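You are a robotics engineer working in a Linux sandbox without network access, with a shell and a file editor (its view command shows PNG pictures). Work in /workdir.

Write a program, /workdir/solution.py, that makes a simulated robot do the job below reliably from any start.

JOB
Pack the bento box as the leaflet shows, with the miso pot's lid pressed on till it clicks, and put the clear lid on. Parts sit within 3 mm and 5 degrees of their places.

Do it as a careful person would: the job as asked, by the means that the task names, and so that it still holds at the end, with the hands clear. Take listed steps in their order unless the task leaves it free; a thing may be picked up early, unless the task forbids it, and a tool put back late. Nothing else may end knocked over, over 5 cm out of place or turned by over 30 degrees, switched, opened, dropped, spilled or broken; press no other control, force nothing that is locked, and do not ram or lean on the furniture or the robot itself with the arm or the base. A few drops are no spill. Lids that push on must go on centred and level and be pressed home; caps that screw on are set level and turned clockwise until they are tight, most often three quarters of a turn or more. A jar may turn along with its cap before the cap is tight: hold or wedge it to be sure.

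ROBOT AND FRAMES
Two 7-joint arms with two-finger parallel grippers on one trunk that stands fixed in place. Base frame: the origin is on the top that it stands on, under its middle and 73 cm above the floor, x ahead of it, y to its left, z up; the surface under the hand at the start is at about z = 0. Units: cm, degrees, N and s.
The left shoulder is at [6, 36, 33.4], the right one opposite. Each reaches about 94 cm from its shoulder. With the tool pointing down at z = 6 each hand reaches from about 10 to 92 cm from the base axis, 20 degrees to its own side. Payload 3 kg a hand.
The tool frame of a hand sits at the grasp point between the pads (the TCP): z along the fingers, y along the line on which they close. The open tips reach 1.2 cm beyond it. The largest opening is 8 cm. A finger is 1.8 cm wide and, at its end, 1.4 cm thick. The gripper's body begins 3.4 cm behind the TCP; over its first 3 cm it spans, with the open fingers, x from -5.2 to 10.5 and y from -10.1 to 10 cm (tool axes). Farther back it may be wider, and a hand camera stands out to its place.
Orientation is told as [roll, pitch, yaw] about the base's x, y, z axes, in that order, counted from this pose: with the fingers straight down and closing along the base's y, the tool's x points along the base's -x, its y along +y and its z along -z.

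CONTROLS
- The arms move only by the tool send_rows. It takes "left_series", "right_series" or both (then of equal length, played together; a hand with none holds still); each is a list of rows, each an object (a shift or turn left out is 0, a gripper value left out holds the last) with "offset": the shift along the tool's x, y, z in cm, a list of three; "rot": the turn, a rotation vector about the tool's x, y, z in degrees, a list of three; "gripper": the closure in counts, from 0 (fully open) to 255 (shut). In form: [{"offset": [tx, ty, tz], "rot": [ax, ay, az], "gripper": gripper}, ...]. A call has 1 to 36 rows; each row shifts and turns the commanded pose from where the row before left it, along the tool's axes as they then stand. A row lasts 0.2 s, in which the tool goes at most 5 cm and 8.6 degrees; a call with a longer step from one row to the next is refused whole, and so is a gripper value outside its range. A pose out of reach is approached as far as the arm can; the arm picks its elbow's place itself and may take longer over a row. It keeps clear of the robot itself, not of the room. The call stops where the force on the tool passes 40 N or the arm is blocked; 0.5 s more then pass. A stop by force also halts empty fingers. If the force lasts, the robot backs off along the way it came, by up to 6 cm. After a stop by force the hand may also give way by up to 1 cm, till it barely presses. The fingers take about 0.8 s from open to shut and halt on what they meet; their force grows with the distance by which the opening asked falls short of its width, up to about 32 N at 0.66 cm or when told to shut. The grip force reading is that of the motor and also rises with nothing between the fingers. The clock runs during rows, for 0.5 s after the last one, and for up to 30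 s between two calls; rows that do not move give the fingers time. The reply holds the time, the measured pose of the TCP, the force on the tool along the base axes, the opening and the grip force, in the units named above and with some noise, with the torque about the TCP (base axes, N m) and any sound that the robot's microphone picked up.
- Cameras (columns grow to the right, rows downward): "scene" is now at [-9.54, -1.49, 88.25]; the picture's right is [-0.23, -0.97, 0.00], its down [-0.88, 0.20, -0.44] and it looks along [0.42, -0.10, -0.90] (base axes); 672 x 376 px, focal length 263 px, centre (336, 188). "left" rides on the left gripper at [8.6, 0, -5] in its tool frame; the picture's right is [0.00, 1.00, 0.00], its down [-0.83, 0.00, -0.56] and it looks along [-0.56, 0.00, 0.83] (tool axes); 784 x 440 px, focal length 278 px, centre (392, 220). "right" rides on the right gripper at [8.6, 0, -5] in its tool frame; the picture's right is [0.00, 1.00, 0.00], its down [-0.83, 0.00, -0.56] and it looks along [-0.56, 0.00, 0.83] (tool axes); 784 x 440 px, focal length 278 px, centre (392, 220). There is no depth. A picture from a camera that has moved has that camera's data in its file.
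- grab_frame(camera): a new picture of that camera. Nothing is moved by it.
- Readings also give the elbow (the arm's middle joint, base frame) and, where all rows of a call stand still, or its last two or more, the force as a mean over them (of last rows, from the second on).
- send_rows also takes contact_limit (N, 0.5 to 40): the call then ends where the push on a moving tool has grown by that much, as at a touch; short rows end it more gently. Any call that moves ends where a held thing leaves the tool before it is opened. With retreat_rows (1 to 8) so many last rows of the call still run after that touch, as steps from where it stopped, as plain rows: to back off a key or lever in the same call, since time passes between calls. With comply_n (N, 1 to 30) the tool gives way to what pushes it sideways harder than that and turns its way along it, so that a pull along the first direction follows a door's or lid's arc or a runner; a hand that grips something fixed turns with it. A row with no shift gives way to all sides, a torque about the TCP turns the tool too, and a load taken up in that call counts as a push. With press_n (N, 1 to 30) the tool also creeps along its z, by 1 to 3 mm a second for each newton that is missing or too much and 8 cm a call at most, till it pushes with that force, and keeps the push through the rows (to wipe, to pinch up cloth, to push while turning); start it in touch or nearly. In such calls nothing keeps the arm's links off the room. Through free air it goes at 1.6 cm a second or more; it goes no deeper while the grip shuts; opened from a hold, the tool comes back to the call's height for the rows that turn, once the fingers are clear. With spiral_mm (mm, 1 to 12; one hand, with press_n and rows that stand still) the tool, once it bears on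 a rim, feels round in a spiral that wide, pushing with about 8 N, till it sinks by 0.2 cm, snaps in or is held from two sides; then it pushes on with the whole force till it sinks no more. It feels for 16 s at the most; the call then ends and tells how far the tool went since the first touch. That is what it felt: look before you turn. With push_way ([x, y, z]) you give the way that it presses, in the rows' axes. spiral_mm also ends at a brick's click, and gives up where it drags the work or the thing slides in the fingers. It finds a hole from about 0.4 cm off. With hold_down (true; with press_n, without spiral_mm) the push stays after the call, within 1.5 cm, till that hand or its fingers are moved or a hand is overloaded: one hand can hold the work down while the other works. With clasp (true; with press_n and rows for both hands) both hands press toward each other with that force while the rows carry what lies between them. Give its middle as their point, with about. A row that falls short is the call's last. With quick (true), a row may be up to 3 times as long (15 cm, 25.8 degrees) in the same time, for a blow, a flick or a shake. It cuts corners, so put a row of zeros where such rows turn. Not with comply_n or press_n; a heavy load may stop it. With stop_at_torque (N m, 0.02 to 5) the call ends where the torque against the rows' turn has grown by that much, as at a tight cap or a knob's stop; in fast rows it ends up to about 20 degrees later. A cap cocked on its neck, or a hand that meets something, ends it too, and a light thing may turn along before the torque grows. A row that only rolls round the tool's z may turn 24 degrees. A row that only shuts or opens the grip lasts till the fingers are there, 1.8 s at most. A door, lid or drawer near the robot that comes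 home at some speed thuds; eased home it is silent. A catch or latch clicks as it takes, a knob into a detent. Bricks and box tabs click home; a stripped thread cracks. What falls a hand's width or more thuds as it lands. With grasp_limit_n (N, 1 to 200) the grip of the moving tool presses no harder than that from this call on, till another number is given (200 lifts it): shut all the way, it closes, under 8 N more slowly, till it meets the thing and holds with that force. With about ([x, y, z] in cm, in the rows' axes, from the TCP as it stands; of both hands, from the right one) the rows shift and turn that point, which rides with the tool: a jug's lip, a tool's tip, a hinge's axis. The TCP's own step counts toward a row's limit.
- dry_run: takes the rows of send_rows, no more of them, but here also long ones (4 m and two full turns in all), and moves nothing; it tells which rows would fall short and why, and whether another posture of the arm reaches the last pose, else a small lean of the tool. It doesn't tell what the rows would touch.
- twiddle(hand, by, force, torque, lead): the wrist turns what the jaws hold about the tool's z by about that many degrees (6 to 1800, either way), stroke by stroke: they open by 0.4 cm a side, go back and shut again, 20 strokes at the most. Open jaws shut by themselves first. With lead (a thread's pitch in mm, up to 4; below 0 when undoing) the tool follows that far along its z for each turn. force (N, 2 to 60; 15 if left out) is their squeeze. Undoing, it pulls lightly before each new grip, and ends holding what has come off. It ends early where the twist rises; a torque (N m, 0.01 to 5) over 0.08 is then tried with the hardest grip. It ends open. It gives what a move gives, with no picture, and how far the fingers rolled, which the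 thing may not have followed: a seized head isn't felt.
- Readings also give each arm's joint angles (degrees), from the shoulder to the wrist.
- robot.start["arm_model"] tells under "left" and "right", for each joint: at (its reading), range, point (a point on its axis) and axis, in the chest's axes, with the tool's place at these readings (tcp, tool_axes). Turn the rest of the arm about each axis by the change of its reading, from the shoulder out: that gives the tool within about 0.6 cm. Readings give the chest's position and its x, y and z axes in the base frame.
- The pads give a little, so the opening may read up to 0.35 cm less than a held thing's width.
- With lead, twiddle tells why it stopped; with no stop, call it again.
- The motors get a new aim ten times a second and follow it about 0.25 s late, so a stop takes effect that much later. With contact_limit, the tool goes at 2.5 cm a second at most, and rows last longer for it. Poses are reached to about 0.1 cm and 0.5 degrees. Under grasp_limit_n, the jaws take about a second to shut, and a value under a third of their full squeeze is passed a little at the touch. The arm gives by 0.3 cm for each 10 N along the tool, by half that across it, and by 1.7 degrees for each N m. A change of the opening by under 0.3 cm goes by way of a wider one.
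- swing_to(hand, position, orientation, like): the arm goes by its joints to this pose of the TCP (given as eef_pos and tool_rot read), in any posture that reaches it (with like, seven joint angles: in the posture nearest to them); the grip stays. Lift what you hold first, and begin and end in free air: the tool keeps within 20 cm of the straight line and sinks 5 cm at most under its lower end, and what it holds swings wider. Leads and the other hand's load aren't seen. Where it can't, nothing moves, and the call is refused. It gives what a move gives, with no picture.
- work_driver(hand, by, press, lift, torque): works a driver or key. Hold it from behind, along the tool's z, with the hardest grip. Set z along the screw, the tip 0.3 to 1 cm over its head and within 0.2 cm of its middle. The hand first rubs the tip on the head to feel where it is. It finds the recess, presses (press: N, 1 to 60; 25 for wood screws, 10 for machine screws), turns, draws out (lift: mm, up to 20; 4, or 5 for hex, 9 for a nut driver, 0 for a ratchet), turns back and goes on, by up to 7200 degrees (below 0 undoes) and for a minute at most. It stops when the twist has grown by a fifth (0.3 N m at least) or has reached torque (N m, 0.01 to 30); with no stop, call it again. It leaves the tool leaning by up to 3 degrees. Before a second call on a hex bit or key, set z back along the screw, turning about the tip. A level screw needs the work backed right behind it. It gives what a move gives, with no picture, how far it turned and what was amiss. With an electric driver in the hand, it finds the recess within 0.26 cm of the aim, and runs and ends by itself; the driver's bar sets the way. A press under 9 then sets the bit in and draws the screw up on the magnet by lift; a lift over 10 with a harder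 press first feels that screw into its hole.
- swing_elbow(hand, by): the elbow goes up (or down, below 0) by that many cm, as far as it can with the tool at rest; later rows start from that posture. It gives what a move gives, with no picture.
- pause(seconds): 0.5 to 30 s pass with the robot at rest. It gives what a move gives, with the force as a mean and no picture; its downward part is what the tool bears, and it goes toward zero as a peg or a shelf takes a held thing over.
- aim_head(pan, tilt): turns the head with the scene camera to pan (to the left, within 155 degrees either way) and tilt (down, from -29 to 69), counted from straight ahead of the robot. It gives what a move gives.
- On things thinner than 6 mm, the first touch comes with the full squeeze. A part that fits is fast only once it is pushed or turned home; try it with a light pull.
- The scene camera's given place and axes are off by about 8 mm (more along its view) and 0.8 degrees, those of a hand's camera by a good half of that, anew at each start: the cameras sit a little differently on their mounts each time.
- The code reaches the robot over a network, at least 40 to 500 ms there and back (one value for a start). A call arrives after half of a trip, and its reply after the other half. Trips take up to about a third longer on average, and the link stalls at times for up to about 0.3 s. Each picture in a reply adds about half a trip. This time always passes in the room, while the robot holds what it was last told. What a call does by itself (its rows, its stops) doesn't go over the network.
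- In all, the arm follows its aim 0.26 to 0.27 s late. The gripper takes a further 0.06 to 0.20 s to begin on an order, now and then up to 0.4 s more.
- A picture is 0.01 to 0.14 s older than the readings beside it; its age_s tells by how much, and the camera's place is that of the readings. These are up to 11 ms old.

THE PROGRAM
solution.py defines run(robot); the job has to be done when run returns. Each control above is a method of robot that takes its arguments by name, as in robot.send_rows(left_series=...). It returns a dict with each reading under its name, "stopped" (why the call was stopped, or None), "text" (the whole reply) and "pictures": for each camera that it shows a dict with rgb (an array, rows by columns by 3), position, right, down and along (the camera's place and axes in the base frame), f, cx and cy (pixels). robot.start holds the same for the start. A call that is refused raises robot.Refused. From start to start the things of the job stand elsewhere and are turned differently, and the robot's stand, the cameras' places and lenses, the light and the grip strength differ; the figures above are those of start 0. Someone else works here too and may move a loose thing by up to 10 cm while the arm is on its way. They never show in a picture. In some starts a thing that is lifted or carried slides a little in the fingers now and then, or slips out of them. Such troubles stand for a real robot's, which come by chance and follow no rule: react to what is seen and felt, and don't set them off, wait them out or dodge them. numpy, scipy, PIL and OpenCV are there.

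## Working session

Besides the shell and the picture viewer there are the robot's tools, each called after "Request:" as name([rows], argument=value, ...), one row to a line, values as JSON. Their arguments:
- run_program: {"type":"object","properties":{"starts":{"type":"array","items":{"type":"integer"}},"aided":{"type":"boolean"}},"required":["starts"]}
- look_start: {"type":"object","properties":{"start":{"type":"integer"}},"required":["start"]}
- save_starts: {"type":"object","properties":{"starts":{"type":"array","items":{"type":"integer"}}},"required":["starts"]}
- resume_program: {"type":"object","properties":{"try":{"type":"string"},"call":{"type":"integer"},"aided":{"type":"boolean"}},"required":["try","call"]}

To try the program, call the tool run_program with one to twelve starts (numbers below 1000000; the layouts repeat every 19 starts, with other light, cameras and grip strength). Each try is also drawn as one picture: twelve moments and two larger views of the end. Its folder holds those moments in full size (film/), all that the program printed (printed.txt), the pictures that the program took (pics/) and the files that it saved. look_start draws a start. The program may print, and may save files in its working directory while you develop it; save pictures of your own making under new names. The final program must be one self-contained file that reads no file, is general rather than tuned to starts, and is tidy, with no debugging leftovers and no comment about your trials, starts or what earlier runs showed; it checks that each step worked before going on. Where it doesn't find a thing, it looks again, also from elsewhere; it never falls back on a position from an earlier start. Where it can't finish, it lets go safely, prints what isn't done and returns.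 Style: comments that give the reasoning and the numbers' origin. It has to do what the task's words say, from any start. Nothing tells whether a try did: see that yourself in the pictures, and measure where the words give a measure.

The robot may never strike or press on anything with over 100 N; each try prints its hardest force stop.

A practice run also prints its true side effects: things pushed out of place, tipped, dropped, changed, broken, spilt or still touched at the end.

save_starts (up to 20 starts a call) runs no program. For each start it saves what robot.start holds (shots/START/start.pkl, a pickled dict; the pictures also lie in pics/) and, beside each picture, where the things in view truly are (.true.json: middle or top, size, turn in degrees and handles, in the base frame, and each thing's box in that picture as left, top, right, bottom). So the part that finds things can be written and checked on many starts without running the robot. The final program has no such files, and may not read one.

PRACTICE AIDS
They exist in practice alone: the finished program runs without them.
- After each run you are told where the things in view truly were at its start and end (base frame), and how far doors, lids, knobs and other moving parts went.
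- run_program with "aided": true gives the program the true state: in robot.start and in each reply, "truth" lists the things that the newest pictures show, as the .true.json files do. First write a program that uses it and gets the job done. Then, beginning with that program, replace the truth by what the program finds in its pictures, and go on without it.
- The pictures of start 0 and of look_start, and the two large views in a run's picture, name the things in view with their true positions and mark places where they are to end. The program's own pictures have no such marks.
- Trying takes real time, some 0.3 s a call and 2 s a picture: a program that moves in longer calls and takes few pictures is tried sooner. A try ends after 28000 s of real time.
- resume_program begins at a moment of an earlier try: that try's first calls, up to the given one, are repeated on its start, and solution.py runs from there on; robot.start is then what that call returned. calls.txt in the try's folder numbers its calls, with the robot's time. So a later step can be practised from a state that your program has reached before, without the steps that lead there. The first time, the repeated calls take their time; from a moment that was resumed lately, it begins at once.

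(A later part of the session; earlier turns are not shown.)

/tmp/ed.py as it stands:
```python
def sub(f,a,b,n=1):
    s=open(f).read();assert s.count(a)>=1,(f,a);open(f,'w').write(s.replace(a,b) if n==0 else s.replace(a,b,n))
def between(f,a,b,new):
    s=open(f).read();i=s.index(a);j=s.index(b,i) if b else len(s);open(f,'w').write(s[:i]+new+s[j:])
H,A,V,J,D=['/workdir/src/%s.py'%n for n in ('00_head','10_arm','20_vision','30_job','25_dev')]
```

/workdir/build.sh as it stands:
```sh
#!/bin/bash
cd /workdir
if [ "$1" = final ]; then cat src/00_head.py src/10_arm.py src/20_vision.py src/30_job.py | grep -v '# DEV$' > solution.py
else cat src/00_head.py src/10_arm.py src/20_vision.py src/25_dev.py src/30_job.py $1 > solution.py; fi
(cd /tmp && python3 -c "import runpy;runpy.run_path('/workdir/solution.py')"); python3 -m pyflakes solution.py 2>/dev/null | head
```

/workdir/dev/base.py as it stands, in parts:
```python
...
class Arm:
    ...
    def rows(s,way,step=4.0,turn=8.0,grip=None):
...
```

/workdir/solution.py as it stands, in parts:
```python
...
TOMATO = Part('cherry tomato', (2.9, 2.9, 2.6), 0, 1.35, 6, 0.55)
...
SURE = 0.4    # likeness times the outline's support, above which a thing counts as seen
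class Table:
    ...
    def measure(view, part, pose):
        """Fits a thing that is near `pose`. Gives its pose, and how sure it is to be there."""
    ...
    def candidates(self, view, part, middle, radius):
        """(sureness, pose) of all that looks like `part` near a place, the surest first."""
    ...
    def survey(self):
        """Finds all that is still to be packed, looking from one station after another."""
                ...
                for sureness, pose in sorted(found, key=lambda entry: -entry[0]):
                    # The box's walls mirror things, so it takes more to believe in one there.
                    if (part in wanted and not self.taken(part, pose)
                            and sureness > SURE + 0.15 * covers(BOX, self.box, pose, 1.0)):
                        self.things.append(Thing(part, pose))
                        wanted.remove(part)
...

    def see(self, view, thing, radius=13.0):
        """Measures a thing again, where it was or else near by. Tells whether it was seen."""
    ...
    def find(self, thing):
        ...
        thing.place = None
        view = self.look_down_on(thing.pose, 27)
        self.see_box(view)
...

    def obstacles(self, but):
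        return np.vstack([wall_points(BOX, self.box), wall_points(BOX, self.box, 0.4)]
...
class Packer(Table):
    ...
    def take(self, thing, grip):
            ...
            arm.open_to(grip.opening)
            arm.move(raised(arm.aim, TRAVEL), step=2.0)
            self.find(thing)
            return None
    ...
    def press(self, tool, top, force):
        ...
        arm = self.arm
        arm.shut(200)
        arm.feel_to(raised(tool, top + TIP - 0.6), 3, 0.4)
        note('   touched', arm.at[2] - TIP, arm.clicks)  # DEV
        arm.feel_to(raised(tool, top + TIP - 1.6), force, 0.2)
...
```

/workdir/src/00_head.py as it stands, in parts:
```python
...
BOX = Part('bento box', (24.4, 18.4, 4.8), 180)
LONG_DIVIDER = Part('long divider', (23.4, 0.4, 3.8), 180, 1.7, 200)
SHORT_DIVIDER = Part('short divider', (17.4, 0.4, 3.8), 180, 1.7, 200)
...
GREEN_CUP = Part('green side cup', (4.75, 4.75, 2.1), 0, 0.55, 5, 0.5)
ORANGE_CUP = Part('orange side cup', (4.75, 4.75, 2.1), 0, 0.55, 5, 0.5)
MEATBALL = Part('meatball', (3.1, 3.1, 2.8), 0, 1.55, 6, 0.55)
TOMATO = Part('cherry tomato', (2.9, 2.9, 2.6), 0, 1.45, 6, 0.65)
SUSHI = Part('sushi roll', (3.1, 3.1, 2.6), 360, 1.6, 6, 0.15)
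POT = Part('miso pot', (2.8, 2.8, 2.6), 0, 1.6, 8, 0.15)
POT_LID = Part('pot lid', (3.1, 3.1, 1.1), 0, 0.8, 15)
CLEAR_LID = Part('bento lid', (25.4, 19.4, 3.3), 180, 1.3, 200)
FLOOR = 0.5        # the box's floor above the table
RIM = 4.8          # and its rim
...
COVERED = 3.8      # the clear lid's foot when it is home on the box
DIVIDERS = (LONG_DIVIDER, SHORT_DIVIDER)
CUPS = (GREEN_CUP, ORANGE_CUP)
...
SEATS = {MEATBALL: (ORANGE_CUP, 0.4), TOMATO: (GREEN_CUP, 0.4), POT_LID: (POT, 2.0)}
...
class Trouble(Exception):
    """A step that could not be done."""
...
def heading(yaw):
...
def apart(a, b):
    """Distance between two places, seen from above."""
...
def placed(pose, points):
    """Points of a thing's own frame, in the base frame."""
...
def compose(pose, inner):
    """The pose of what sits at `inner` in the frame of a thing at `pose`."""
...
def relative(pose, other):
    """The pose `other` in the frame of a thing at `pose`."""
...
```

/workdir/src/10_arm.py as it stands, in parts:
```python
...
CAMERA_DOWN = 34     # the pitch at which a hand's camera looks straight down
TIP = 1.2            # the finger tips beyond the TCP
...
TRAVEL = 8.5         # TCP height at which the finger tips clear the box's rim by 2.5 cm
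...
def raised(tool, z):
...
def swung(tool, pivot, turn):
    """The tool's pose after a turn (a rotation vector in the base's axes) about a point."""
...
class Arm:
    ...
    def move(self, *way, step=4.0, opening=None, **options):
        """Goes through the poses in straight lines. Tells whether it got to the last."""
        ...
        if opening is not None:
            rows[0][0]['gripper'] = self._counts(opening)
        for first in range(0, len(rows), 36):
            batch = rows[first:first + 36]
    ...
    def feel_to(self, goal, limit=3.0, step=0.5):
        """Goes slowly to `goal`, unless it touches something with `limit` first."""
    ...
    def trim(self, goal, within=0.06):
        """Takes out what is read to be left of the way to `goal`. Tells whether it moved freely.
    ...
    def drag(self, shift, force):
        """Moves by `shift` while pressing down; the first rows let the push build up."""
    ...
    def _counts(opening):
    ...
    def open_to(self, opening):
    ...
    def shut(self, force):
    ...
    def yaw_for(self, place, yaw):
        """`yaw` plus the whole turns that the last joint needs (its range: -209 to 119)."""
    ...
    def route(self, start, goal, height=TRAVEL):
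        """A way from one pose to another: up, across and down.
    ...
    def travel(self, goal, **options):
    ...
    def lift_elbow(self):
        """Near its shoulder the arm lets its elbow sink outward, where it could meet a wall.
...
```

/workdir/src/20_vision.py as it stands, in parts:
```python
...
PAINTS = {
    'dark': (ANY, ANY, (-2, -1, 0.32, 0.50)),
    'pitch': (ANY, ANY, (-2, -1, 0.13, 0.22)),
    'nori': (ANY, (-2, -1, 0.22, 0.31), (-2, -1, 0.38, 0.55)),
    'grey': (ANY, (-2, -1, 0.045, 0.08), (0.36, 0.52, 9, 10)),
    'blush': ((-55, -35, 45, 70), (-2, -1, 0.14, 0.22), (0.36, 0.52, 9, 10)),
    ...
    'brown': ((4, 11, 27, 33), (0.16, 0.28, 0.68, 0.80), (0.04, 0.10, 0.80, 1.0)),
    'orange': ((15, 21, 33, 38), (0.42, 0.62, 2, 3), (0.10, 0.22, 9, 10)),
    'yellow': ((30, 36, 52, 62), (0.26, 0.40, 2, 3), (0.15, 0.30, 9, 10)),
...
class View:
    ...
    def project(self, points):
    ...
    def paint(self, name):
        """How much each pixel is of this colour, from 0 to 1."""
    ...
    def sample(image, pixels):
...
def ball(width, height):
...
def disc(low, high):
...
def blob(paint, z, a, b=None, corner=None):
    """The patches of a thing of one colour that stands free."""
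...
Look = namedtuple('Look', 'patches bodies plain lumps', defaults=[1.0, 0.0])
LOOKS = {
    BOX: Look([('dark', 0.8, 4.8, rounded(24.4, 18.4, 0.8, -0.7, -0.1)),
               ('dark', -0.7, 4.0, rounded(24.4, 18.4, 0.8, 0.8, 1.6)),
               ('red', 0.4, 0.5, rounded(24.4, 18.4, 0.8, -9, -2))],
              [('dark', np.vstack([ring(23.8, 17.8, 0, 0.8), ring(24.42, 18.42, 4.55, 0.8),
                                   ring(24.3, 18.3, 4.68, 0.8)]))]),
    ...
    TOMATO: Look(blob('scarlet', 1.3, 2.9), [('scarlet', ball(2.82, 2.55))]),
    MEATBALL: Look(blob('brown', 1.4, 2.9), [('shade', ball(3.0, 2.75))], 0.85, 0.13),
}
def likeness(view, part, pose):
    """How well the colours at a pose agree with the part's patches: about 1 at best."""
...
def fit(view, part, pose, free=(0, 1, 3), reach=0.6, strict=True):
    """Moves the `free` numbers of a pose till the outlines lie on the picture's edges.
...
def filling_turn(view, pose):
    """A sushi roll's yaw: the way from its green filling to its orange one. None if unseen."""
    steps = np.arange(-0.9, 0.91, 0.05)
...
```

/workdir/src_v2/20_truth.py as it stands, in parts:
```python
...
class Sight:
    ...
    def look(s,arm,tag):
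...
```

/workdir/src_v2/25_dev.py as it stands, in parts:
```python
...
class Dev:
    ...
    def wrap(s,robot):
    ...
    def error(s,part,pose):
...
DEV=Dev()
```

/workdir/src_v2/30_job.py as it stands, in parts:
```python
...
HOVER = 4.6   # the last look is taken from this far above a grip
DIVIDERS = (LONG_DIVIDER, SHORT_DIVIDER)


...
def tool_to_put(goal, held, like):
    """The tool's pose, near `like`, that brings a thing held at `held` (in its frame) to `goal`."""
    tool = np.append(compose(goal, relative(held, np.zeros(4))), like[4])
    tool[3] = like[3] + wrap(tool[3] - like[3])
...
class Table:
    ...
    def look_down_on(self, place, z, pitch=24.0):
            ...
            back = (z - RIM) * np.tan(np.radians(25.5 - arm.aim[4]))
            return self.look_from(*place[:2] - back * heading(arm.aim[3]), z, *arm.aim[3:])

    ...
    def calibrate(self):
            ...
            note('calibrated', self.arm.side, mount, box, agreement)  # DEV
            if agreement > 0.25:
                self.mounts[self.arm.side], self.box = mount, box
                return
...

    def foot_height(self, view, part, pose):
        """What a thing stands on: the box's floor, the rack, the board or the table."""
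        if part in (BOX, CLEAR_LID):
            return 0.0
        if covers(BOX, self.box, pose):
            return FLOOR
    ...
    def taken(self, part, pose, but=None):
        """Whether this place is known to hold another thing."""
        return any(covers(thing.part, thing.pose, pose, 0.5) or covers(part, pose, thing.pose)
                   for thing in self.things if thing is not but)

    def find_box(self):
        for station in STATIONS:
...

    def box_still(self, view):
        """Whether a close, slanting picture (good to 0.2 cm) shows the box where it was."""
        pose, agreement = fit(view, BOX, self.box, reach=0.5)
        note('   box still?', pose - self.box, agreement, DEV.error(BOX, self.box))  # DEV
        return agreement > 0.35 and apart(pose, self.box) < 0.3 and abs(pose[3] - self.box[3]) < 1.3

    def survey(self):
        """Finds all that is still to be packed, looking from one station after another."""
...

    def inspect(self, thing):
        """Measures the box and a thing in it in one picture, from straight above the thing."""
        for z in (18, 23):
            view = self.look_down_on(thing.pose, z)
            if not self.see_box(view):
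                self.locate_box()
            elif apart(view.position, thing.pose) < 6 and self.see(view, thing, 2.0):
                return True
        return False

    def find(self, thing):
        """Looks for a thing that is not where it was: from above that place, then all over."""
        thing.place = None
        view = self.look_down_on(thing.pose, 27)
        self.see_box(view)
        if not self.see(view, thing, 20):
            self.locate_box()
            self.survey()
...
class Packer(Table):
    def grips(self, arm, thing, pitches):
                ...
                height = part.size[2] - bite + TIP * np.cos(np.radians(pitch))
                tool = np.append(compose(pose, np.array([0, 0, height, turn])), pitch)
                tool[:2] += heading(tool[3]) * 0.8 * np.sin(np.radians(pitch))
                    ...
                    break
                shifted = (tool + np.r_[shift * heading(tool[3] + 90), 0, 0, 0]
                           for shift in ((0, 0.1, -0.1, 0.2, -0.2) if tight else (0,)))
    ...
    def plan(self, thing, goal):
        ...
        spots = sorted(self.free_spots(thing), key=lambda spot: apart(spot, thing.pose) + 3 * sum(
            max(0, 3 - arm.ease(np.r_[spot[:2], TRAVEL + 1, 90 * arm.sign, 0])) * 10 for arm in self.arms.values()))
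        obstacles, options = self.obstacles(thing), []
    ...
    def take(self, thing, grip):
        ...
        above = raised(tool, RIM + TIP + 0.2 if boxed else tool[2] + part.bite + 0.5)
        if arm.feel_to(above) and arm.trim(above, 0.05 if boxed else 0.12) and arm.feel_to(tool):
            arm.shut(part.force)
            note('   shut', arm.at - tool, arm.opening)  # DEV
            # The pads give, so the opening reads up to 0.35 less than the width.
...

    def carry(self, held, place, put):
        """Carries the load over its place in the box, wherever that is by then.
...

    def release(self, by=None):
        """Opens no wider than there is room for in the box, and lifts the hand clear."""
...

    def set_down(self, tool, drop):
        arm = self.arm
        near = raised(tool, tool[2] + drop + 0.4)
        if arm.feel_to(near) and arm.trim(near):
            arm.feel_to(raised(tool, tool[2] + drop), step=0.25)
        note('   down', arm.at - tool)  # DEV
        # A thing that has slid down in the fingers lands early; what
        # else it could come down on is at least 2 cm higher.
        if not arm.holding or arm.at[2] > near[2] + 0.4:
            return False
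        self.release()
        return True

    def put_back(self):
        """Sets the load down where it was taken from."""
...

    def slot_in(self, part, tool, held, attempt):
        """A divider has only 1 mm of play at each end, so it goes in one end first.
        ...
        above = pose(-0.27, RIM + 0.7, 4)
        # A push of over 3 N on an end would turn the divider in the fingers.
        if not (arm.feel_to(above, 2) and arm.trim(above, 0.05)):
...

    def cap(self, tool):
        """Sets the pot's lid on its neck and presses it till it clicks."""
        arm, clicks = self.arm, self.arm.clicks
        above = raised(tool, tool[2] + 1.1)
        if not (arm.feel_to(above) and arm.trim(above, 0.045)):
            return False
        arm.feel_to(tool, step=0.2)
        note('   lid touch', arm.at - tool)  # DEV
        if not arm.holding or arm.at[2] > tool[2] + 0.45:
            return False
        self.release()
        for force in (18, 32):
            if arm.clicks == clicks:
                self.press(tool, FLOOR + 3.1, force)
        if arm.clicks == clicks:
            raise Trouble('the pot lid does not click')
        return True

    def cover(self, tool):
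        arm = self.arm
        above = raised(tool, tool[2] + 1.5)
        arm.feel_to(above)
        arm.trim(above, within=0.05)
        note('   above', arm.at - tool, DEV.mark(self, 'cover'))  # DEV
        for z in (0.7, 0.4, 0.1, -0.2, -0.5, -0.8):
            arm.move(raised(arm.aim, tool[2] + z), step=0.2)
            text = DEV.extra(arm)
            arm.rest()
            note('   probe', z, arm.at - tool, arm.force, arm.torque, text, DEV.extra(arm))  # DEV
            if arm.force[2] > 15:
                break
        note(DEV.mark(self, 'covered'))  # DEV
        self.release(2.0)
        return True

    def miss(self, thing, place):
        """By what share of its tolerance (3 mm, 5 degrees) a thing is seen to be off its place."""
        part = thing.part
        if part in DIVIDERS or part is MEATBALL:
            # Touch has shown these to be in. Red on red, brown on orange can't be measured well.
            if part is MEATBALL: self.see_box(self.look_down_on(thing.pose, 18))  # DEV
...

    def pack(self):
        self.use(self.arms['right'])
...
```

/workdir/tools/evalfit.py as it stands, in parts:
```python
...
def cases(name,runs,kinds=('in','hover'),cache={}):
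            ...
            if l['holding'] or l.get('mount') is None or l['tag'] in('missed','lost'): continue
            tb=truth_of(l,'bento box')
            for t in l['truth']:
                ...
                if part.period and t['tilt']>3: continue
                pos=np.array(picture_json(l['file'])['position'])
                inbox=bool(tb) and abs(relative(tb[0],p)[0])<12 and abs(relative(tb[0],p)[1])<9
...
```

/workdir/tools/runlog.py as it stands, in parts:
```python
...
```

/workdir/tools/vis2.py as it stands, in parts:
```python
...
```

```bash
cd /workdir; cat tools/vis.py | head -50; cat > /tmp/mb.py <<'E'
exec(open('/workdir/tools/evalfit.py').read())
import sys
def tests():
    for r in RUNS:
        L=runlog(r);n=collections.Counter()
        for k,l in enumerate(L):
            if l['holding'] or l.get('mount') is None: continue
            tb=truth_of(l,'bento box');mb=[t for t in l['truth'] if t['name']=='meatball'];oc=truth_of(l,'orange side cup')
            pos=np.array(picture_json(l['file'])['position'])
            out=[]
            if mb:
                p=tpose(mb[0]);p[2]=mb[0]['centre'][2]-1.4
                if apart(pos,p)<.7*pos[2]: out.append(('ball '+('incup' if oc and apart(p,oc[0])<1 else 'free')+(' far' if pos[2]>21 else ' near'),p))
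            if oc and (not mb or apart(mb[0]['centre'],oc[0])>3) and apart(pos,oc[0])<.7*pos[2]:
                out.append(('empty '+('box' if oc[0][2]>.3 and oc[0][2]<.6 else 'free')+(' far' if pos[2]>21 else ' near'),oc[0]+[0,0,.4,0]))
            for nm in ('cherry tomato','miso pot','sushi roll'):
                for p in truth_of(l,nm)[:1]:
                    if apart(pos,p)<.6*pos[2]: out.append((nm,p))
            out=[o for o in out if n[o[0]]<4 and (k%3==0 or 'near' in o[0] or 'incup' in o[0])]
            if out:
                v=view_of(l)
                for kind,p in out:
                    if v.sample(v.clear,v.project(p[None,:3]+[0,0,2])[None])[0,0]<.5: continue
                    n[kind]+=1;yield kind,v,p,r,k
R=collections.defaultdict(list)
for kind,v,p,r,k in tests():
    m,a=fit(v,MEATBALL,p,(0,1))
    def patch(img,z,ins):
        x,y=np.mgrid[-4:4:.17,-4:4:.17];w=ins(x,y);px=v.project(placed(m,np.c_[x[w],y[w],np.full(w.sum(),z)]))[None]
        return v.sample(img,px)
    hsv=np.median(patch(v.hsv,1.8,disc(0,1.1))[0],0)
    R[kind].append([a,likeness(v,MEATBALL,m),*hsv,patch(v.paint('dark'),1.8,disc(0,1.2)).mean(),patch(v.paint('brown'),1.4,disc(0,1.3)).mean(),patch(v.paint('brown'),1.4,disc(1.95,2.55)).mean(),patch(v.paint('dark'),1.4,disc(1.95,2.55)).mean()])
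np.set_printoptions(precision=2,suppress=True,linewidth=200)
print('support like H S V dark brown ringbrown ringdark')
for kind in sorted(R):
    a=np.array(R[kind]);print('%-16s n%2d'%(kind,len(a)),'\n   min',a.min(0),'\n   med',np.median(a,0),'\n   max',a.max(0))
E
python3 /tmp/mb.py
```

```text
import sys,time;sys.path.insert(0,'/workdir/tools')
for f in ('00_head','10_arm','20_vision'): exec(open(f'/workdir/src/{f}.py').read())
from runlog import *;from mont import mont
np.set_printoptions(suppress=True,precision=2,linewidth=200)
PARTS={p.name:p for p in LOOKS}
def tpose(t):
    p=PARTS[t['name']];y=t['yaw']
    if p.period==180: y=-90+wrap(y+90,180)
    return np.array([*t['centre'][:2],t['foot_top_z'][0],y],float)
def load(run,verbose=False):
    L=runlog(run);tab={};M={}
    for l in L:
        v=View(picture(l['file']),np.zeros(6),l['opening']);tab[l['side']]=table_colour(v,tab.get(l['side']));v.balance(tab[l['side']]);l['view']=v
    for side in tab:
        C=[l for l in L if l['side']==side and l['tag']=='calib'][:5]
        box=[tpose(t) for t in C[0]['truth'] if t['name']=='bento box'][0]
        t0=time.time();m,b,q=calibrate([l['view'] for l in C],box)
        if verbose: print(run,side,'mount',m,'box err',b-box,'q %.2f'%q,'t %.1f'%(time.time()-t0),tab[side])
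        for l in L:
            if l['side']==side: l['view'].remount(m);l['box']=b
    return L
def show(v,items,crop=None,scale=1):
    im=np.clip(v.rgb*200*(0.6+0.4*v.clear[...,None]),0,255).astype(np.uint8)[:,:,::-1]
    im=cv2.resize(im,None,fx=scale,fy=scale,interpolation=cv2.INTER_CUBIC)
    for part,pose in items:
        for paint,body in LOOKS[part].bodies:
            P,_=outline(v,pose,body)
            for u in (v.project(placed(pose,P))+.5)*scale-.5: cv2.circle(im,tuple(np.round(u).astype(int)),0,(0,255,255),-1)
        e=find_edges(v,pose,LOOKS[part].bodies,0.15)
        for u in (e.pixels+.5)*scale-.5: cv2.circle(im,tuple(np.round(u).astype(int)),0,(255,0,255),-1)
    if crop is not None:
        u=((v.project(crop[0][:3]+[0,0,1.3])+.5)*scale).astype(int);h=crop[1]
        im=cv2.copyMakeBorder(im,h,h,h,h,0)[u[1]:u[1]+2*h,u[0]:u[0]+2*h]
    return im[::-1,::-1].copy()
RUNS=('012','013_start15','013_start13','013_start17','013_start10')
def joined(first,second):
    A=load(first);B=load(second);out=[]
    for side in ('right',):
        C=[l for l in A if l['side']==side and l['tag']=='calib'];box=[tpose(t) for t in C[0]['truth'] if t['name']=='bento box'][0]
        m,b,q=calibrate([l['view'] for l in C],box)
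        for l in A+B:
            if l['side']==side and l['tag']!='early': l['view'].remount(m);l['box']=b;out.append(l)
    return out
support like H S V dark brown ringbrown ringdark
ball free near   n 8 
   min [ 1.    0.84 16.29  0.36  0.31  0.64  0.83  0.    0.01] 
   med [ 1.    0.89 18.1   0.4   0.34  0.73  0.89  0.    0.04] 
   max [ 1.    0.95 20.34  0.44  0.38  0.93  0.95  0.01  0.07]
ball incup far   n18 
   min [ 0.   -0.49  3.48  0.11  0.42  0.21  0.01  0.22  0.06] 
   med [ 1.    0.53 19.18  0.57  0.46  0.4   0.81  0.33  0.12] 
   max [ 1.    0.68 21.31  0.6   0.49  0.54  0.89  0.61  0.18]
ball incup near  n20 
   min [ 0.5   0.44 16.31  0.44  0.31  0.29  0.65  0.1   0.11] 
   med [ 0.91  0.62 18.78  0.52  0.4   0.64  0.76  0.17  0.25] 
   max [ 1.    0.71 21.29  0.59  0.47  0.89  0.83  0.3   0.65]
cherry tomato    n12 
   min [ 0.38 -0.05 10.28  0.68  0.61  0.02  0.03  0.03  0.15] 
   med [ 0.43  0.01 10.79  0.78  0.8   0.2   0.05  0.06  0.56] 
   max [ 0.51  0.11 13.63  0.82  0.91  0.33  0.14  0.1   0.74]
empty box far    n10 
   min [ 0.    0.27 22.3   0.52  0.62  0.    0.5   0.17  0.  ] 
   med [ 0.37  0.61 23.42  0.59  0.81  0.    0.83  0.3   0.14] 
   max [ 0.49  0.69 26.82  0.68  0.89  0.09  0.93  0.35  0.18]
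empty box near   n22 
   min [ 0.29 -0.02 21.98  0.54  0.36  0.    0.04  0.05  0.01] 
   med [ 0.45  0.67 23.22  0.58  0.61  0.12  0.85  0.22  0.18] 
   max [ 0.55  0.87 25.13  0.85  0.91  0.74  0.98  0.32  0.78]
empty free far   n26 
   min [ 0.   -0.04 24.48  0.65  0.53  0.    0.02  0.08  0.  ] 
   med [ 0.33  0.11 27.1   0.76  0.79  0.    0.21  0.14  0.01] 
   max [ 0.59  0.44 28.09  0.8   0.98  0.15  0.76  0.41  0.09]
empty free near  n 9 
   min [ 0.   -0.11 26.02  0.71  0.41  0.    0.    0.05  0.01] 
   med [ 0.38  0.03 27.67  0.77  0.85  0.    0.09  0.11  0.02] 
   max [ 0.46  0.08 28.89  0.88  0.91  0.51  0.17  0.13  0.18]
miso pot         n28 
   min [ 0.    0.23 18.93  0.04  0.54  0.    0.27  0.    0.  ] 
   med [ 0.47  0.41 25.69  0.23  0.65  0.01  0.41  0.    0.  ] 
   max [  0.83   0.51 124.98   0.56   0.87   0.08   0.53   0.04   0.34]
sushi roll       n10 
   min [ 0.   -0.01 39.83  0.01  0.73  0.    0.01  0.    0.  ] 
   med [  0.65   0.03 108.85   0.02   0.92   0.02   0.03   0.     0.02] 
   max [  0.9    0.04 144.7    0.03   1.23   0.4    0.07   0.05   0.87]
```

```bash
cd /workdir; python3 - <<'E'
s=open('/tmp/mb.py').read()
s=s[:s.index('R=collections')]+'''
R=collections.defaultdict(list)
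VAR={'a':((4,11,27,33),(.16,.28,.68,.8),(.04,.1,.5,.66)),'b':((4,11,23,28),(.16,.28,.68,.8),(.04,.1,.55,.75)),'c':((4,11,22,26),(.16,.28,.68,.8),(.04,.1,.6,.8))}
PAINTS.update(VAR)
for kind,v,p,r,k in tests():
    m,a=fit(v,MEATBALL,p,(0,1));row=[a]
    for nm in VAR:
        for w in (.8,.4):
            LOOKS[MEATBALL]=LOOKS[MEATBALL]._replace(patches=[(nm,1.15,1.4,disc(0,1.3)),(nm,-w,1.4,disc(1.95,2.55))])
            row.append(a*min(1,likeness(v,MEATBALL,m)))
    R[kind].append(row)
    if kind.startswith('ball') and row[1]<.4: print(kind,r,k,np.array(row),m-p,v.position)
np.set_printoptions(precision=2,suppress=True,linewidth=200)
for kind in sorted(R):
    a=np.array(R[kind]);print('%-16s n%2d'%(kind,len(a)),'p10' if kind[0]=='b' else 'max',np.percentile(a,10,axis=0) if kind[0]=='b' else a.max(0),'med',np.median(a,0))
'''
open('/tmp/mb2.py','w').write(s)
E
python3 /tmp/mb2.py
```

```text
ball incup far 020_start4 56 [ 0. -0. -0. -0. -0. -0. -0.] [0. 0. 0. 0.] [32.36 -4.86 28.01]
ball incup near 020_start15 47 [0.5  0.36 0.36 0.36 0.37 0.36 0.37] [-0.1  0.2  0.   0. ] [26.97 -2.69 17.2 ]
ball incup far 020_start15 62 [ 0.37 -0.05 -0.01 -0.06 -0.02 -0.06 -0.02] [-0.47  0.57  0.    0.  ] [30.38 -0.35 28.08]
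ball free near   n 8 p10 [1.   0.96 0.96 0.96 0.96 0.96 0.96] med [1. 1. 1. 1. 1. 1. 1.]
ball incup far   n18 p10 [0.57 0.36 0.37 0.36 0.39 0.35 0.38] med [1.   0.75 0.8  0.76 0.82 0.75 0.8 ]
ball incup near  n20 p10 [0.72 0.51 0.54 0.49 0.54 0.48 0.53] med [0.91 0.71 0.75 0.69 0.73 0.67 0.71]
cherry tomato    n12 max [0.51 0.03 0.03 0.03 0.03 0.03 0.03] med [ 0.43 -0.01  0.   -0.    0.   -0.    0.  ]
empty box far    n10 max [0.49 0.1  0.14 0.2  0.24 0.2  0.24] med [ 0.37 -0.01  0.    0.    0.    0.    0.01]
empty box near   n22 max [0.55 0.26 0.28 0.32 0.35 0.33 0.36] med [0.45 0.12 0.14 0.17 0.2  0.17 0.2 ]
empty free far   n26 max [0.59 0.15 0.19 0.14 0.18 0.09 0.1 ] med [0.33 0.   0.   0.   0.   0.   0.  ]
empty free near  n 9 max [ 0.46 -0.   -0.    0.    0.    0.    0.  ] med [ 0.38 -0.01 -0.01  0.    0.    0.    0.  ]
miso pot         n28 max [0.83 0.24 0.24 0.19 0.19 0.25 0.25] med [0.47 0.02 0.02 0.06 0.06 0.04 0.04]
sushi roll       n10 max [0.9  0.01 0.02 0.01 0.02 0.01 0.02] med [0.65 0.   0.   0.   0.   0.   0.  ]
```

```bash
cd /workdir; cat > /tmp/e1.py <<'E'
exec(open('/tmp/ed.py').read())
sub(V,"""    'orange': ((15""","""    'meat': ((4, 11, 27, 33), (0.16, 0.28, 0.68, 0.80), (0.04, 0.10, 0.50, 0.66)),
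    'orange': ((15""")
sub(V,"""    MEATBALL: Look(blob('brown', 1.4, 2.9), [('shade', ball(3.0, 2.75))], 0.85, 0.13),""",
"""    MEATBALL: Look([('meat', 1.15, 1.4, disc(0, 1.3)), ('meat', -0.4, 1.4, disc(1.95, 2.55))],
                   [('shade', ball(3.0, 2.75))], 0.85, 0.13),""")
sub(A,"""            rows[0][0]['gripper'] = self._counts(opening)
""","""            # The fingers are empty; under a grasp limit they would close too slowly.
            rows[0][0]['gripper'], options['grasp_limit_n'] = self._counts(opening), 200
""")
sub(J,"DIVIDERS = (LONG_DIVIDER, SHORT_DIVIDER)\n","")
sub(J,"tool = np.append(compose(goal, relative(held, np.zeros(4))), like[4])","tool = np.r_[compose(goal, relative(held, np.zeros(4))), like[4:]]")
sub(J,"z, *arm.aim[3:])","z, *arm.aim[3:5])")
between(J,"            if agreement > 0.25:\n                self.mounts","    def foot_height",'''            # The box may have been moved between the pictures; one more has to bear them out.
            if agreement > 0.4:
                self.mounts[self.arm.side] = mount
                self.set_box(box)
                self.locate_box()
                if apart(box, self.box) < 0.25:
                    return
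            else:
                self.find_box()
        raise Trouble('the box does not keep still enough to set the camera by')

    def packed(self, part):
        return next((thing for thing in self.things if thing.part is part and thing.place is not None), None)

    def seat(self, part):
        """The packed thing that `part` belongs in or on, if any."""
        return self.packed(SEATS[part][0]) if part in SEATS else None

''')
sub(J,'''        """What a thing stands on: the box's floor, the rack, the board or the table."""
        if part in (BOX, CLEAR_LID):
            return 0.0
''','''        """What a thing stands on: its seat, the box's floor, the rack, the board or the table."""
        if part in (BOX, CLEAR_LID):
            return 0.0
        if self.seat(part) and apart(self.seat(part).pose, pose) < 1.5:
            return FLOOR + SEATS[part][1]
''')
sub(J,'''        return any(covers(thing.part, thing.pose, pose, 0.5) or covers(part, pose, thing.pose)
                   for thing in self.things if thing is not but)
''','''        return any(covers(thing.part, thing.pose, pose, 0.5) or covers(part, pose, thing.pose)
                   for thing in self.things
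                   if thing is not but and thing is not self.seat(part) and self.seat(thing.part) is not (but or self))
''')
open(J,'a').close()
E
python3 /tmp/e1.py; grep -n "def taken" -A6 src/30_job.py
```

```text
204:    def taken(self, part, pose, but=None):
205-        """Whether this place is known to hold another thing."""
206-        return any(covers(thing.part, thing.pose, pose, 0.5) or covers(part, pose, thing.pose)
207-                   for thing in self.things
208-                   if thing is not but and thing is not self.seat(part) and self.seat(thing.part) is not (but or self))
209-
210-    def find_box(self):
```

```bash
cd /workdir; cat > /tmp/e2.py <<'E'
exec(open('/tmp/ed.py').read())
between(J,"    def taken(","    def find_box",'''    def taken(self, part, pose, but=None):
        """Whether this place is known to hold another thing that `part` doesn't stack with."""
        stacks = [{top, seat} for top, (seat, _) in SEATS.items()]
        return any(covers(thing.part, thing.pose, pose, 0.5) or covers(part, pose, thing.pose)
                   for thing in self.things
                   if thing is not but and not (thing.place is not None and {part, thing.part} in stacks))

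''')
between(J,"    def box_still(","    def survey",'''    def box_still(self, view):
        """Whether a close, slanting picture (good to 0.2 cm) shows the box where it was."""
        pose, agreement = fit(view, BOX, self.box, reach=0.5, strict=False)
        note('   box still?', pose - self.box, agreement, DEV.error(BOX, self.box))  # DEV
        return agreement > 0.45 and apart(pose, self.box) < 0.3 and abs(pose[3] - self.box[3]) < 1.3

''')
between(J,"    def inspect(","    def find(",'''    def inspect(self, thing):
        """Measures the box, then a thing in it from straight above. Tells whether it was seen."""
        self.locate_box()
        # The lamp may glare in one picture, so the next is taken from a little aside.
        for shift, z in (((0, 0), 18), ((1.5, 1.5), 21), ((-1.5, -1.5), 17), ((0, 0), 24)):
            view = self.look_down_on(thing.pose[:2] + shift, z)
            if self.see(view, thing, 2.0):
                # The rim in the same picture cancels the arm's error, but the part
                # of it that shows from so near is too small to be trusted far.
                rim, agreement = fit(view, BOX, self.box, reach=0.2)
                note('   rim', rim - self.box, agreement)  # DEV
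                if agreement > 0.3 and apart(rim, self.box) < 0.2 and abs(rim[3] - self.box[3]) < 0.6:
                    thing.pose = compose(self.box, relative(rim, thing.pose))
                return True
        return False

''')
sub(J,"tool = np.append(compose(pose, np.array([0, 0, height, turn])), pitch)","tool = np.r_[compose(pose, np.array([0, 0, height, turn])), pitch, 0]")
sub(J,"np.r_[shift * heading(tool[3] + 90), 0, 0, 0]","np.r_[shift * heading(tool[3] + 90), 0, 0, 0, 0]")
sub(J,"np.r_[spot[:2], TRAVEL + 1, 90 * arm.sign, 0])","np.r_[spot[:2], TRAVEL + 1, 90 * arm.sign, 0, 0])")
sub(J,'''        if arm.feel_to(above) and arm.trim(above, 0.05 if boxed else 0.12) and arm.feel_to(tool):
            arm.shut(part.force)
''','''        if (arm.feel_to(above) and arm.trim(above, 0.05 if boxed else 0.12)
                and (arm.feel_to(tool) or arm.at[2] < tool[2] + 0.2)):
            arm.trim(tool, 0.15)
            arm.shut(part.force)
''')
between(J,"    def carry(","    def release",'''    def carry(self, part, held, place, put):
        """Carries the load over its place in the box, wherever that is by then.

        Gives the tool's pose that sets it down, or None if it did not get there.
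        """
        arm = self.arm
        height = max(TRAVEL, RIM + 1.5 - held[2])
        # The clear lid's frame would be taken for the box's rim.
        for fresh in (part is CLEAR_LID, True):
            tool = tool_to_put(compose(self.box, place), held, put)
            if not (arm.move(*arm.route(arm.aim, raised(tool, height), height), step=3.0) and arm.holding):
                return None
            if fresh or self.box_still(self.look()):
                note('   carried', arm.opening, None if fresh else DEV.slide(arm, part, held))  # DEV
                return tool
            self.locate_box()

    def bring(self, thing, place):
        """One attempt to bring a thing to its place in the box. Tells whether it was put there."""
        part = thing.part
        grip, put, direct = self.plan(thing, compose(self.box, place))
        note('BRING', part.name, thing.pose, grip.arm.side, grip.tool, '%.2f' % grip.opening, 'put', put, direct, self.arm.joints[2])  # DEV
        # The plan has settled which way round the thing goes in.
        end = compose(put[:4], relative(grip.tool[:4], thing.pose))
        place = np.append(place[:3], end[3] - self.box[3])
        held = self.take(thing, grip)
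        if held is None:
            return False
        arm, done = self.arm, False
        # It stays level if the hand keeps the pitch at which it really gripped.
        put[4] = arm.at[4]
        if direct:
            for attempt in range(1 if part is CLEAR_LID else 3):
                tool = self.carry(part, held, place, put)
                done = tool is not None and self.put_in(part, tool, attempt)
                if done or tool is None or not arm.holding:
                    break
                note('   BLOCKED', arm.at - tool, DEV.mark(self, 'blocked'))  # DEV
                arm.move(raised(arm.aim, tool[2] - place[2] + RIM + 1.5), step=2.0)
                if part is not CLEAR_LID:
                    self.locate_box()
        else:
            tool = tool_to_put(end, held, put)
            if arm.travel(raised(tool, TRAVEL), step=3.0) and self.set_down(tool, 0.05):
                thing.pose = end
                return False
        if done:
            thing.pose = compose(self.box, place)
        elif arm.holding:
            self.put_back()
            self.locate_box()
        else:
            note('   LOST', arm.at, arm.opening, DEV.mark(self, 'lost'))  # DEV
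            thing.pose[:2] = arm.at[:2]
            arm.move(raised(arm.aim, max(arm.aim[2], TRAVEL)), step=2.0)
            self.find(thing)
        return done

    def put_in(self, part, tool, attempt):
        """Lowers the load into its place and lets go. Keeps hold of it if it is blocked.

        What has to fit closely is tried 1.2 mm to either side on the later attempts.
        """
        aside = (0, 0.12, -0.12)[attempt]
        if part in DIVIDERS:
            return self.slot_in(part, tool, aside)
        if part is POT_LID:
            return self.cap(tool + np.r_[aside * heading(tool[3]), 0, 0, 0, 0])
        if part is CLEAR_LID:
            return self.cover(tool)
        return self.set_down(tool, part.drop)

''')
between(J,"    def set_down(","    def put_back",'''    def set_down(self, tool, drop):
        arm = self.arm
        low, near = raised(tool, tool[2] + drop), raised(tool, tool[2] + drop + 0.4)
        if arm.feel_to(near) and arm.trim(near, 0.1) and arm.feel_to(low, step=0.25):
            arm.trim(low)
        note('   down', arm.at - tool)  # DEV
        # A thing that has slid down in the fingers lands early; what
        # else it could come down on is at least 2 cm higher.
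        if not arm.holding or arm.at[2] > near[2] + 0.4:
            return False
        self.release()
        return True

''')
between(J,"    def slot_in(","        # A push of over 3 N",'''    def slot_in(self, part, tool, aside):
        """A divider has only 1 mm of play at each end, so it goes in one end first.

        That end is dipped below the rim and slid against the wall, which nudges the light
        box along; the other end then has all the play. The ribs' bevels guide it sideways.
        """
        arm = self.arm
        along, across = (np.append(heading(tool[3] + turn), 0) for turn in (0, 90))
        corner = np.append(self.box[:2], FLOOR) + part.size[0] / 2 * along

        def pose(slide, height, tilt):
            tilted = swung(tool, corner, tilt * across)
            tilted[:3] += slide * along + aside * across + [0, 0, height - FLOOR]
            return tilted
        above = pose(-0.27, RIM + 0.7, 4)
''')
between(J,"    def cap(","    def pack(self)",'''    def cap(self, tool):
        """Sets the pot's lid on its neck and presses it till it clicks."""
        arm, clicks = self.arm, self.arm.clicks
        above = raised(tool, tool[2] + 1.1)
        if not (arm.feel_to(above) and arm.trim(above, 0.045)):
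            return False
        arm.feel_to(tool, step=0.2)
        note('   lid touch', arm.at - tool)  # DEV
        if not arm.holding or arm.at[2] > tool[2] + 0.45:
            return False
        self.release()
        top = FLOOR + SEATS[POT_LID][1] + POT_LID.size[2]
        for force in (18, 32):
            if arm.clicks == clicks:
                self.press(tool, top, force)
        return arm.clicks > clicks

    def cover(self, tool):
        """The clear lid has about 1 mm of play each way, so it goes on one corner first.

        That corner is hooked over the box's from outside and drawn in, which squares the
        light box in it; the other two sides then have all the play as they come down.
        """
        arm = self.arm
        along, across = (np.append(heading(self.box[3] + turn), 0) for turn in (0, 90))
        corner = placed(self.box, [-12.3, 9.3, COVERED])

        def pose(out, height, end=0.0, side=0.0):
            """`end` and `side` are tilts; 2.5 and 3.2 degrees lift the far skirts by 1 cm."""
            tilted = swung(tool, corner, -end * across - side * along)
            tilted[:3] += out * (across - along) + [0, 0, height - COVERED]
            return tilted
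        above = pose(0.45, RIM + 0.6, 2.5, 3.2)
        if not (arm.feel_to(above) and arm.trim(above, 0.08)):
            return False
        for stage in ((0.45, RIM - 0.5, 2.5, 3.2), (-0.35, RIM - 0.5, 2.5, 3.2),
                      (-0.35, RIM - 0.5, 2.5), (-0.35, RIM - 0.5), (-0.28, COVERED - 0.1)):
            free = arm.feel_to(pose(*stage), 5, 0.2)
            note('   cover', stage, free, arm.at - pose(*stage), arm.force)  # DEV
            if not arm.holding or arm.at[2] > pose(*stage)[2] + 0.3:
                return False
        home, top = arm.at.copy(), COVERED + CLEAR_LID.size[2]
        self.release(2.0)
        # With one side still on the rim, the handle would stand 0.5 higher.
        excess = self.press(home, top, 12) - top
        if excess > 0.25:
            arm.open_to(self.origin.opening)
            arm.feel_to(raised(home, home[2] + excess))
            arm.shut(CLEAR_LID.force)
            arm.holding = arm.opening > 0.5
        return excess <= 0.25

    def nudge(self, thing, place):
        """Sets right a thing that is a little off: the finger tips press on its top and slide it.

        There is hardly room to grip it again, and the pads hold better than the lacquer does.
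        """
        arm, part, goal = self.arm, thing.part, compose(self.box, place)
        turn = wrap(goal[3] - thing.pose[3], part.period) if part.period else 0.0
        yaw = arm.yaw_for(goal, self.box[3] + 90 + 90 * arm.sign) - turn / 2
        tool = np.r_[thing.pose[:2], place[2] + part.size[2] + TIP, yaw, 0, 0]
        arm.travel(raised(tool, TRAVEL), opening=4.5)
        # A cup is pressed on both sides of its rim.
        arm.open_to(3.9 if part in CUPS else 0)
        near = raised(tool, tool[2] + 0.5)
        if arm.feel_to(near) and arm.trim(near, 0.12) and not arm.feel_to(raised(tool, tool[2] - 0.5), 2, 0.15):
            note('   NUDGE', part.name, relative(self.box, goal)[:2] - relative(self.box, thing.pose)[:2], '%.1f' % turn, 'touch', arm.at - tool)  # DEV
            arm.drag(np.r_[goal[:2] - thing.pose[:2], 0, turn, 0, 0], 3)
            thing.pose = np.r_[goal[:3], thing.pose[3] + turn]
        else:  # DEV
            note('   NO NUDGE', arm.at - tool)  # DEV
        arm.move(raised(arm.aim, arm.aim[2] + 0.6), raised(arm.aim, TRAVEL), step=1.5)

    def offset(self, thing, place):
        """How far (cm, degrees) a thing is known to be from a place in the box."""
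        offset, period = relative(self.box, thing.pose) - place, thing.part.period
        return np.hypot(*offset[:2]), abs(wrap(offset[3], period)) if period else 0.0

    def within_nudge(self, thing, place):
        shift, turn = self.offset(thing, place)
        return shift < 1.5 and abs(thing.pose[2] - place[2]) < 0.3 and (turn < 30 or thing.part is SUSHI)

    def settle(self, thing, place):
        """Nudges a thing till it is seen to be well within 3 mm and 5 degrees of its place."""
        part = thing.part
        # Ribs hold the dividers and the rim holds the clear lid; touch has shown them to be home.
        if part in DIVIDERS or part is CLEAR_LID:
            self.locate_box() if part in DIVIDERS else self.look_down_on(self.box, 28, CAMERA_DOWN)  # DEV
            note('RESULT', part.name, 'true', DEV.result(part, thing.pose, place, self.box))  # DEV
            return True
        # The pictures are good to 0.5 mm and a nudge to 1 mm; the demand eases with each try.
        for share in (0.6, 0.6, 0.65, 0.7, 0.75, 0.8, 0.85, 0.9):
            if not self.inspect(thing):
                self.find(thing)
                return False
            shift, turn = self.offset(thing, place)
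            note('RESULT', part.name, (relative(self.box, thing.pose) - place)[:2], '%.2f %.1f' % (shift, turn), 'true', DEV.result(part, thing.pose, place, self.box))  # DEV
            # The fingers keep off the open pot: it is set right by its lid.
            if max(shift / 0.3, turn / 5) < share or part is POT and shift < 0.7:
                return True
            if part is POT or not self.within_nudge(thing, place):
                return False
            self.nudge(thing, place)
        return False

    def pack_one(self, part, place):
        for _ in range(8):
            self.arm.lift_elbow()
            thing = min((thing for thing in self.things if thing.part is part and thing.place is None),
                        key=lambda thing: apart(thing.pose, compose(self.box, place)))
            aim = place
            if part is POT_LID:
                aim = np.r_[relative(self.box, self.seat(part).pose)[:2], place[2:]]
            there = part not in (*DIVIDERS, POT, POT_LID, CLEAR_LID) and self.within_nudge(thing, place)
            if (there or self.bring(thing, aim)) and self.settle(thing, place):
                thing.place = place
                return
        raise Trouble(f'the {part.name} could not be packed')

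    def review(self):
        """Before the lid goes on, the food is looked over once more, in case any was jostled."""
        note('REVIEW')  # DEV
        for thing in list(self.things):
            place = thing.place
            if place is not None and thing.part not in (*DIVIDERS, POT) and not self.settle(thing, place):
                thing.place = None
                self.pack_one(thing.part, place)
        self.locate_box()

''')
E
python3 /tmp/e2.py; ./build.sh; grep -n "at\[\|\.aim\[" src/25_dev.py | head
```

```text
37:        e=relative(arm.at[:4],p)-held;e[3]=wrap(e[3],part.period) if part.period else 0
```

```bash
cd /workdir; cat > /tmp/e3.py <<'E'
exec(open('/tmp/ed.py').read())
between(J,"    def see(self","    def inspect",'''    def seek(self, view, thing, radius):
        """(sureness, pose) of the best match for a thing near its last place that is not another thing."""
        return next((entry for entry in self.candidates(view, thing.part, thing.pose, radius)
                     if not self.taken(thing.part, entry[1], thing)), (0.0, thing.pose))

    def see(self, view, thing, radius=13.0):
        """Measures a thing again, where it was or else near by. Tells whether it was seen."""
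        part = thing.part
        pose, sureness = self.measure(view, part, thing.pose)
        if sureness < SURE + 0.15:
            other = self.seek(view, thing, radius)
            if other[0] > sureness + 0.1:
                sureness, pose = other
        note('   see', part.name, pose, '%.2f' % sureness, DEV.error(part, pose))  # DEV
        if sureness > SURE:
            pose[3] = thing.pose[3] + (wrap(pose[3] - thing.pose[3], part.period) if part.period else 0)
            thing.pose = pose
        return sureness > SURE

''')
between(J,"        view = self.look_down_on(thing.pose, 27)","    def obstacles",'''        self.locate_box()
        sureness, pose = self.seek(self.look_down_on(thing.pose, 27), thing, 20)
        note('   FIND', thing.part.name, pose, sureness, DEV.error(thing.part, pose))  # DEV
        if self.believable(sureness, pose):
            thing.pose = pose
        else:
            self.survey()

''')
between(J,"                    # The box's walls mirror things","                        self.things.append",'''                    if part in wanted and not self.taken(part, pose) and self.believable(sureness, pose):
''')
sub(J,"    def find_box(self):",'''    def believable(self, sureness, pose):
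        """The box's walls mirror things, so it takes more to believe in one there."""
        return sureness > SURE + 0.15 * covers(BOX, self.box, pose, 1.0)

    def find_box(self):''')
sub(J,'''        arm.travel(raised(tool, TRAVEL), opening=4.5)
        # A cup is pressed on both sides of its rim.
        arm.open_to(3.9 if part in CUPS else 0)
''','''        # A cup is pressed on both sides of its rim.
        arm.travel(raised(tool, TRAVEL), opening=3.9 if part in CUPS else 0)
''')
sub(J,'''        arm.shut(200)
        arm.feel_to(raised(tool, top + TIP - 0.6), 3, 0.4)''','''        arm.shut(200)
        arm.move(raised(tool, arm.aim[2]))
        arm.feel_to(raised(tool, top + TIP - 0.6), 3, 0.4)''')
sub(J,'''        arm.move(raised(arm.aim, TRAVEL), step=2.0)
        return level''','''        arm.move(raised(arm.aim, max(TRAVEL, level + 3.5)), step=2.0)
        return level''')
sub(J,'''        excess = self.press(home, top, 12) - top
        if excess > 0.25:
            arm.open_to(self.origin.opening)
''','''        excess = self.press(np.r_[self.box[:3], home[3], 0, 0], top, 12) - top
        if excess > 0.25:
            arm.move(raised(home, arm.aim[2]), opening=self.origin.opening)
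''')
sub(J,'''        # The pictures are good to 0.5 mm''','''        # A ball has to be at its place and in the middle of its cup, so it goes between the two.
        marks = [place]
        if part in (MEATBALL, TOMATO):
            marks.append(self.on_seat(part, place))
        # The pictures are good to 0.5 mm''')
sub(J,"            shift, turn = self.offset(thing, place)\n            note('RESULT'","            shift, turn = max(self.offset(thing, mark) for mark in marks)\n            note('RESULT'")
sub(J,"            self.nudge(thing, place)\n","            self.nudge(thing, np.mean(marks, axis=0))\n")
sub(J,"    def settle(",'''    def on_seat(self, part, place):
        """A part's place, shifted to where its seat really is."""
        return np.r_[relative(self.box, self.seat(part).pose)[:2], place[2:]]

    def settle(''')
between(J,"        for _ in range(8):\n            self.arm.lift_elbow()","            there = ",'''        for attempt in range(8):
            self.arm.lift_elbow()
            thing = min((thing for thing in self.things if thing.part is part and thing.place is None),
                        key=lambda thing: apart(thing.pose, compose(self.box, place)))
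            if attempt and part is POT_LID and not covers(BOX, self.box, thing.pose):
                self.inspect(self.seat(part))
            aim = self.on_seat(part, place) if part in SEATS else place
''')
E
python3 /tmp/e3.py; ./build.sh; sed -n '/^def run/,$p' solution.py
```

```text
def run(robot):
    robot = DEV.wrap(robot)  # DEV
    packer = Packer(robot)
    try:
        packer.pack()
    except (Trouble, robot.Refused) as trouble:
        steps = [part.name for part, _ in LEAFLET]
        for thing in packer.things:
            if thing.place is not None:
                steps.remove(thing.part.name)
        print(f'Stopped: {trouble}. Not done: {", ".join(steps)}.')
    packer.withdraw()
```

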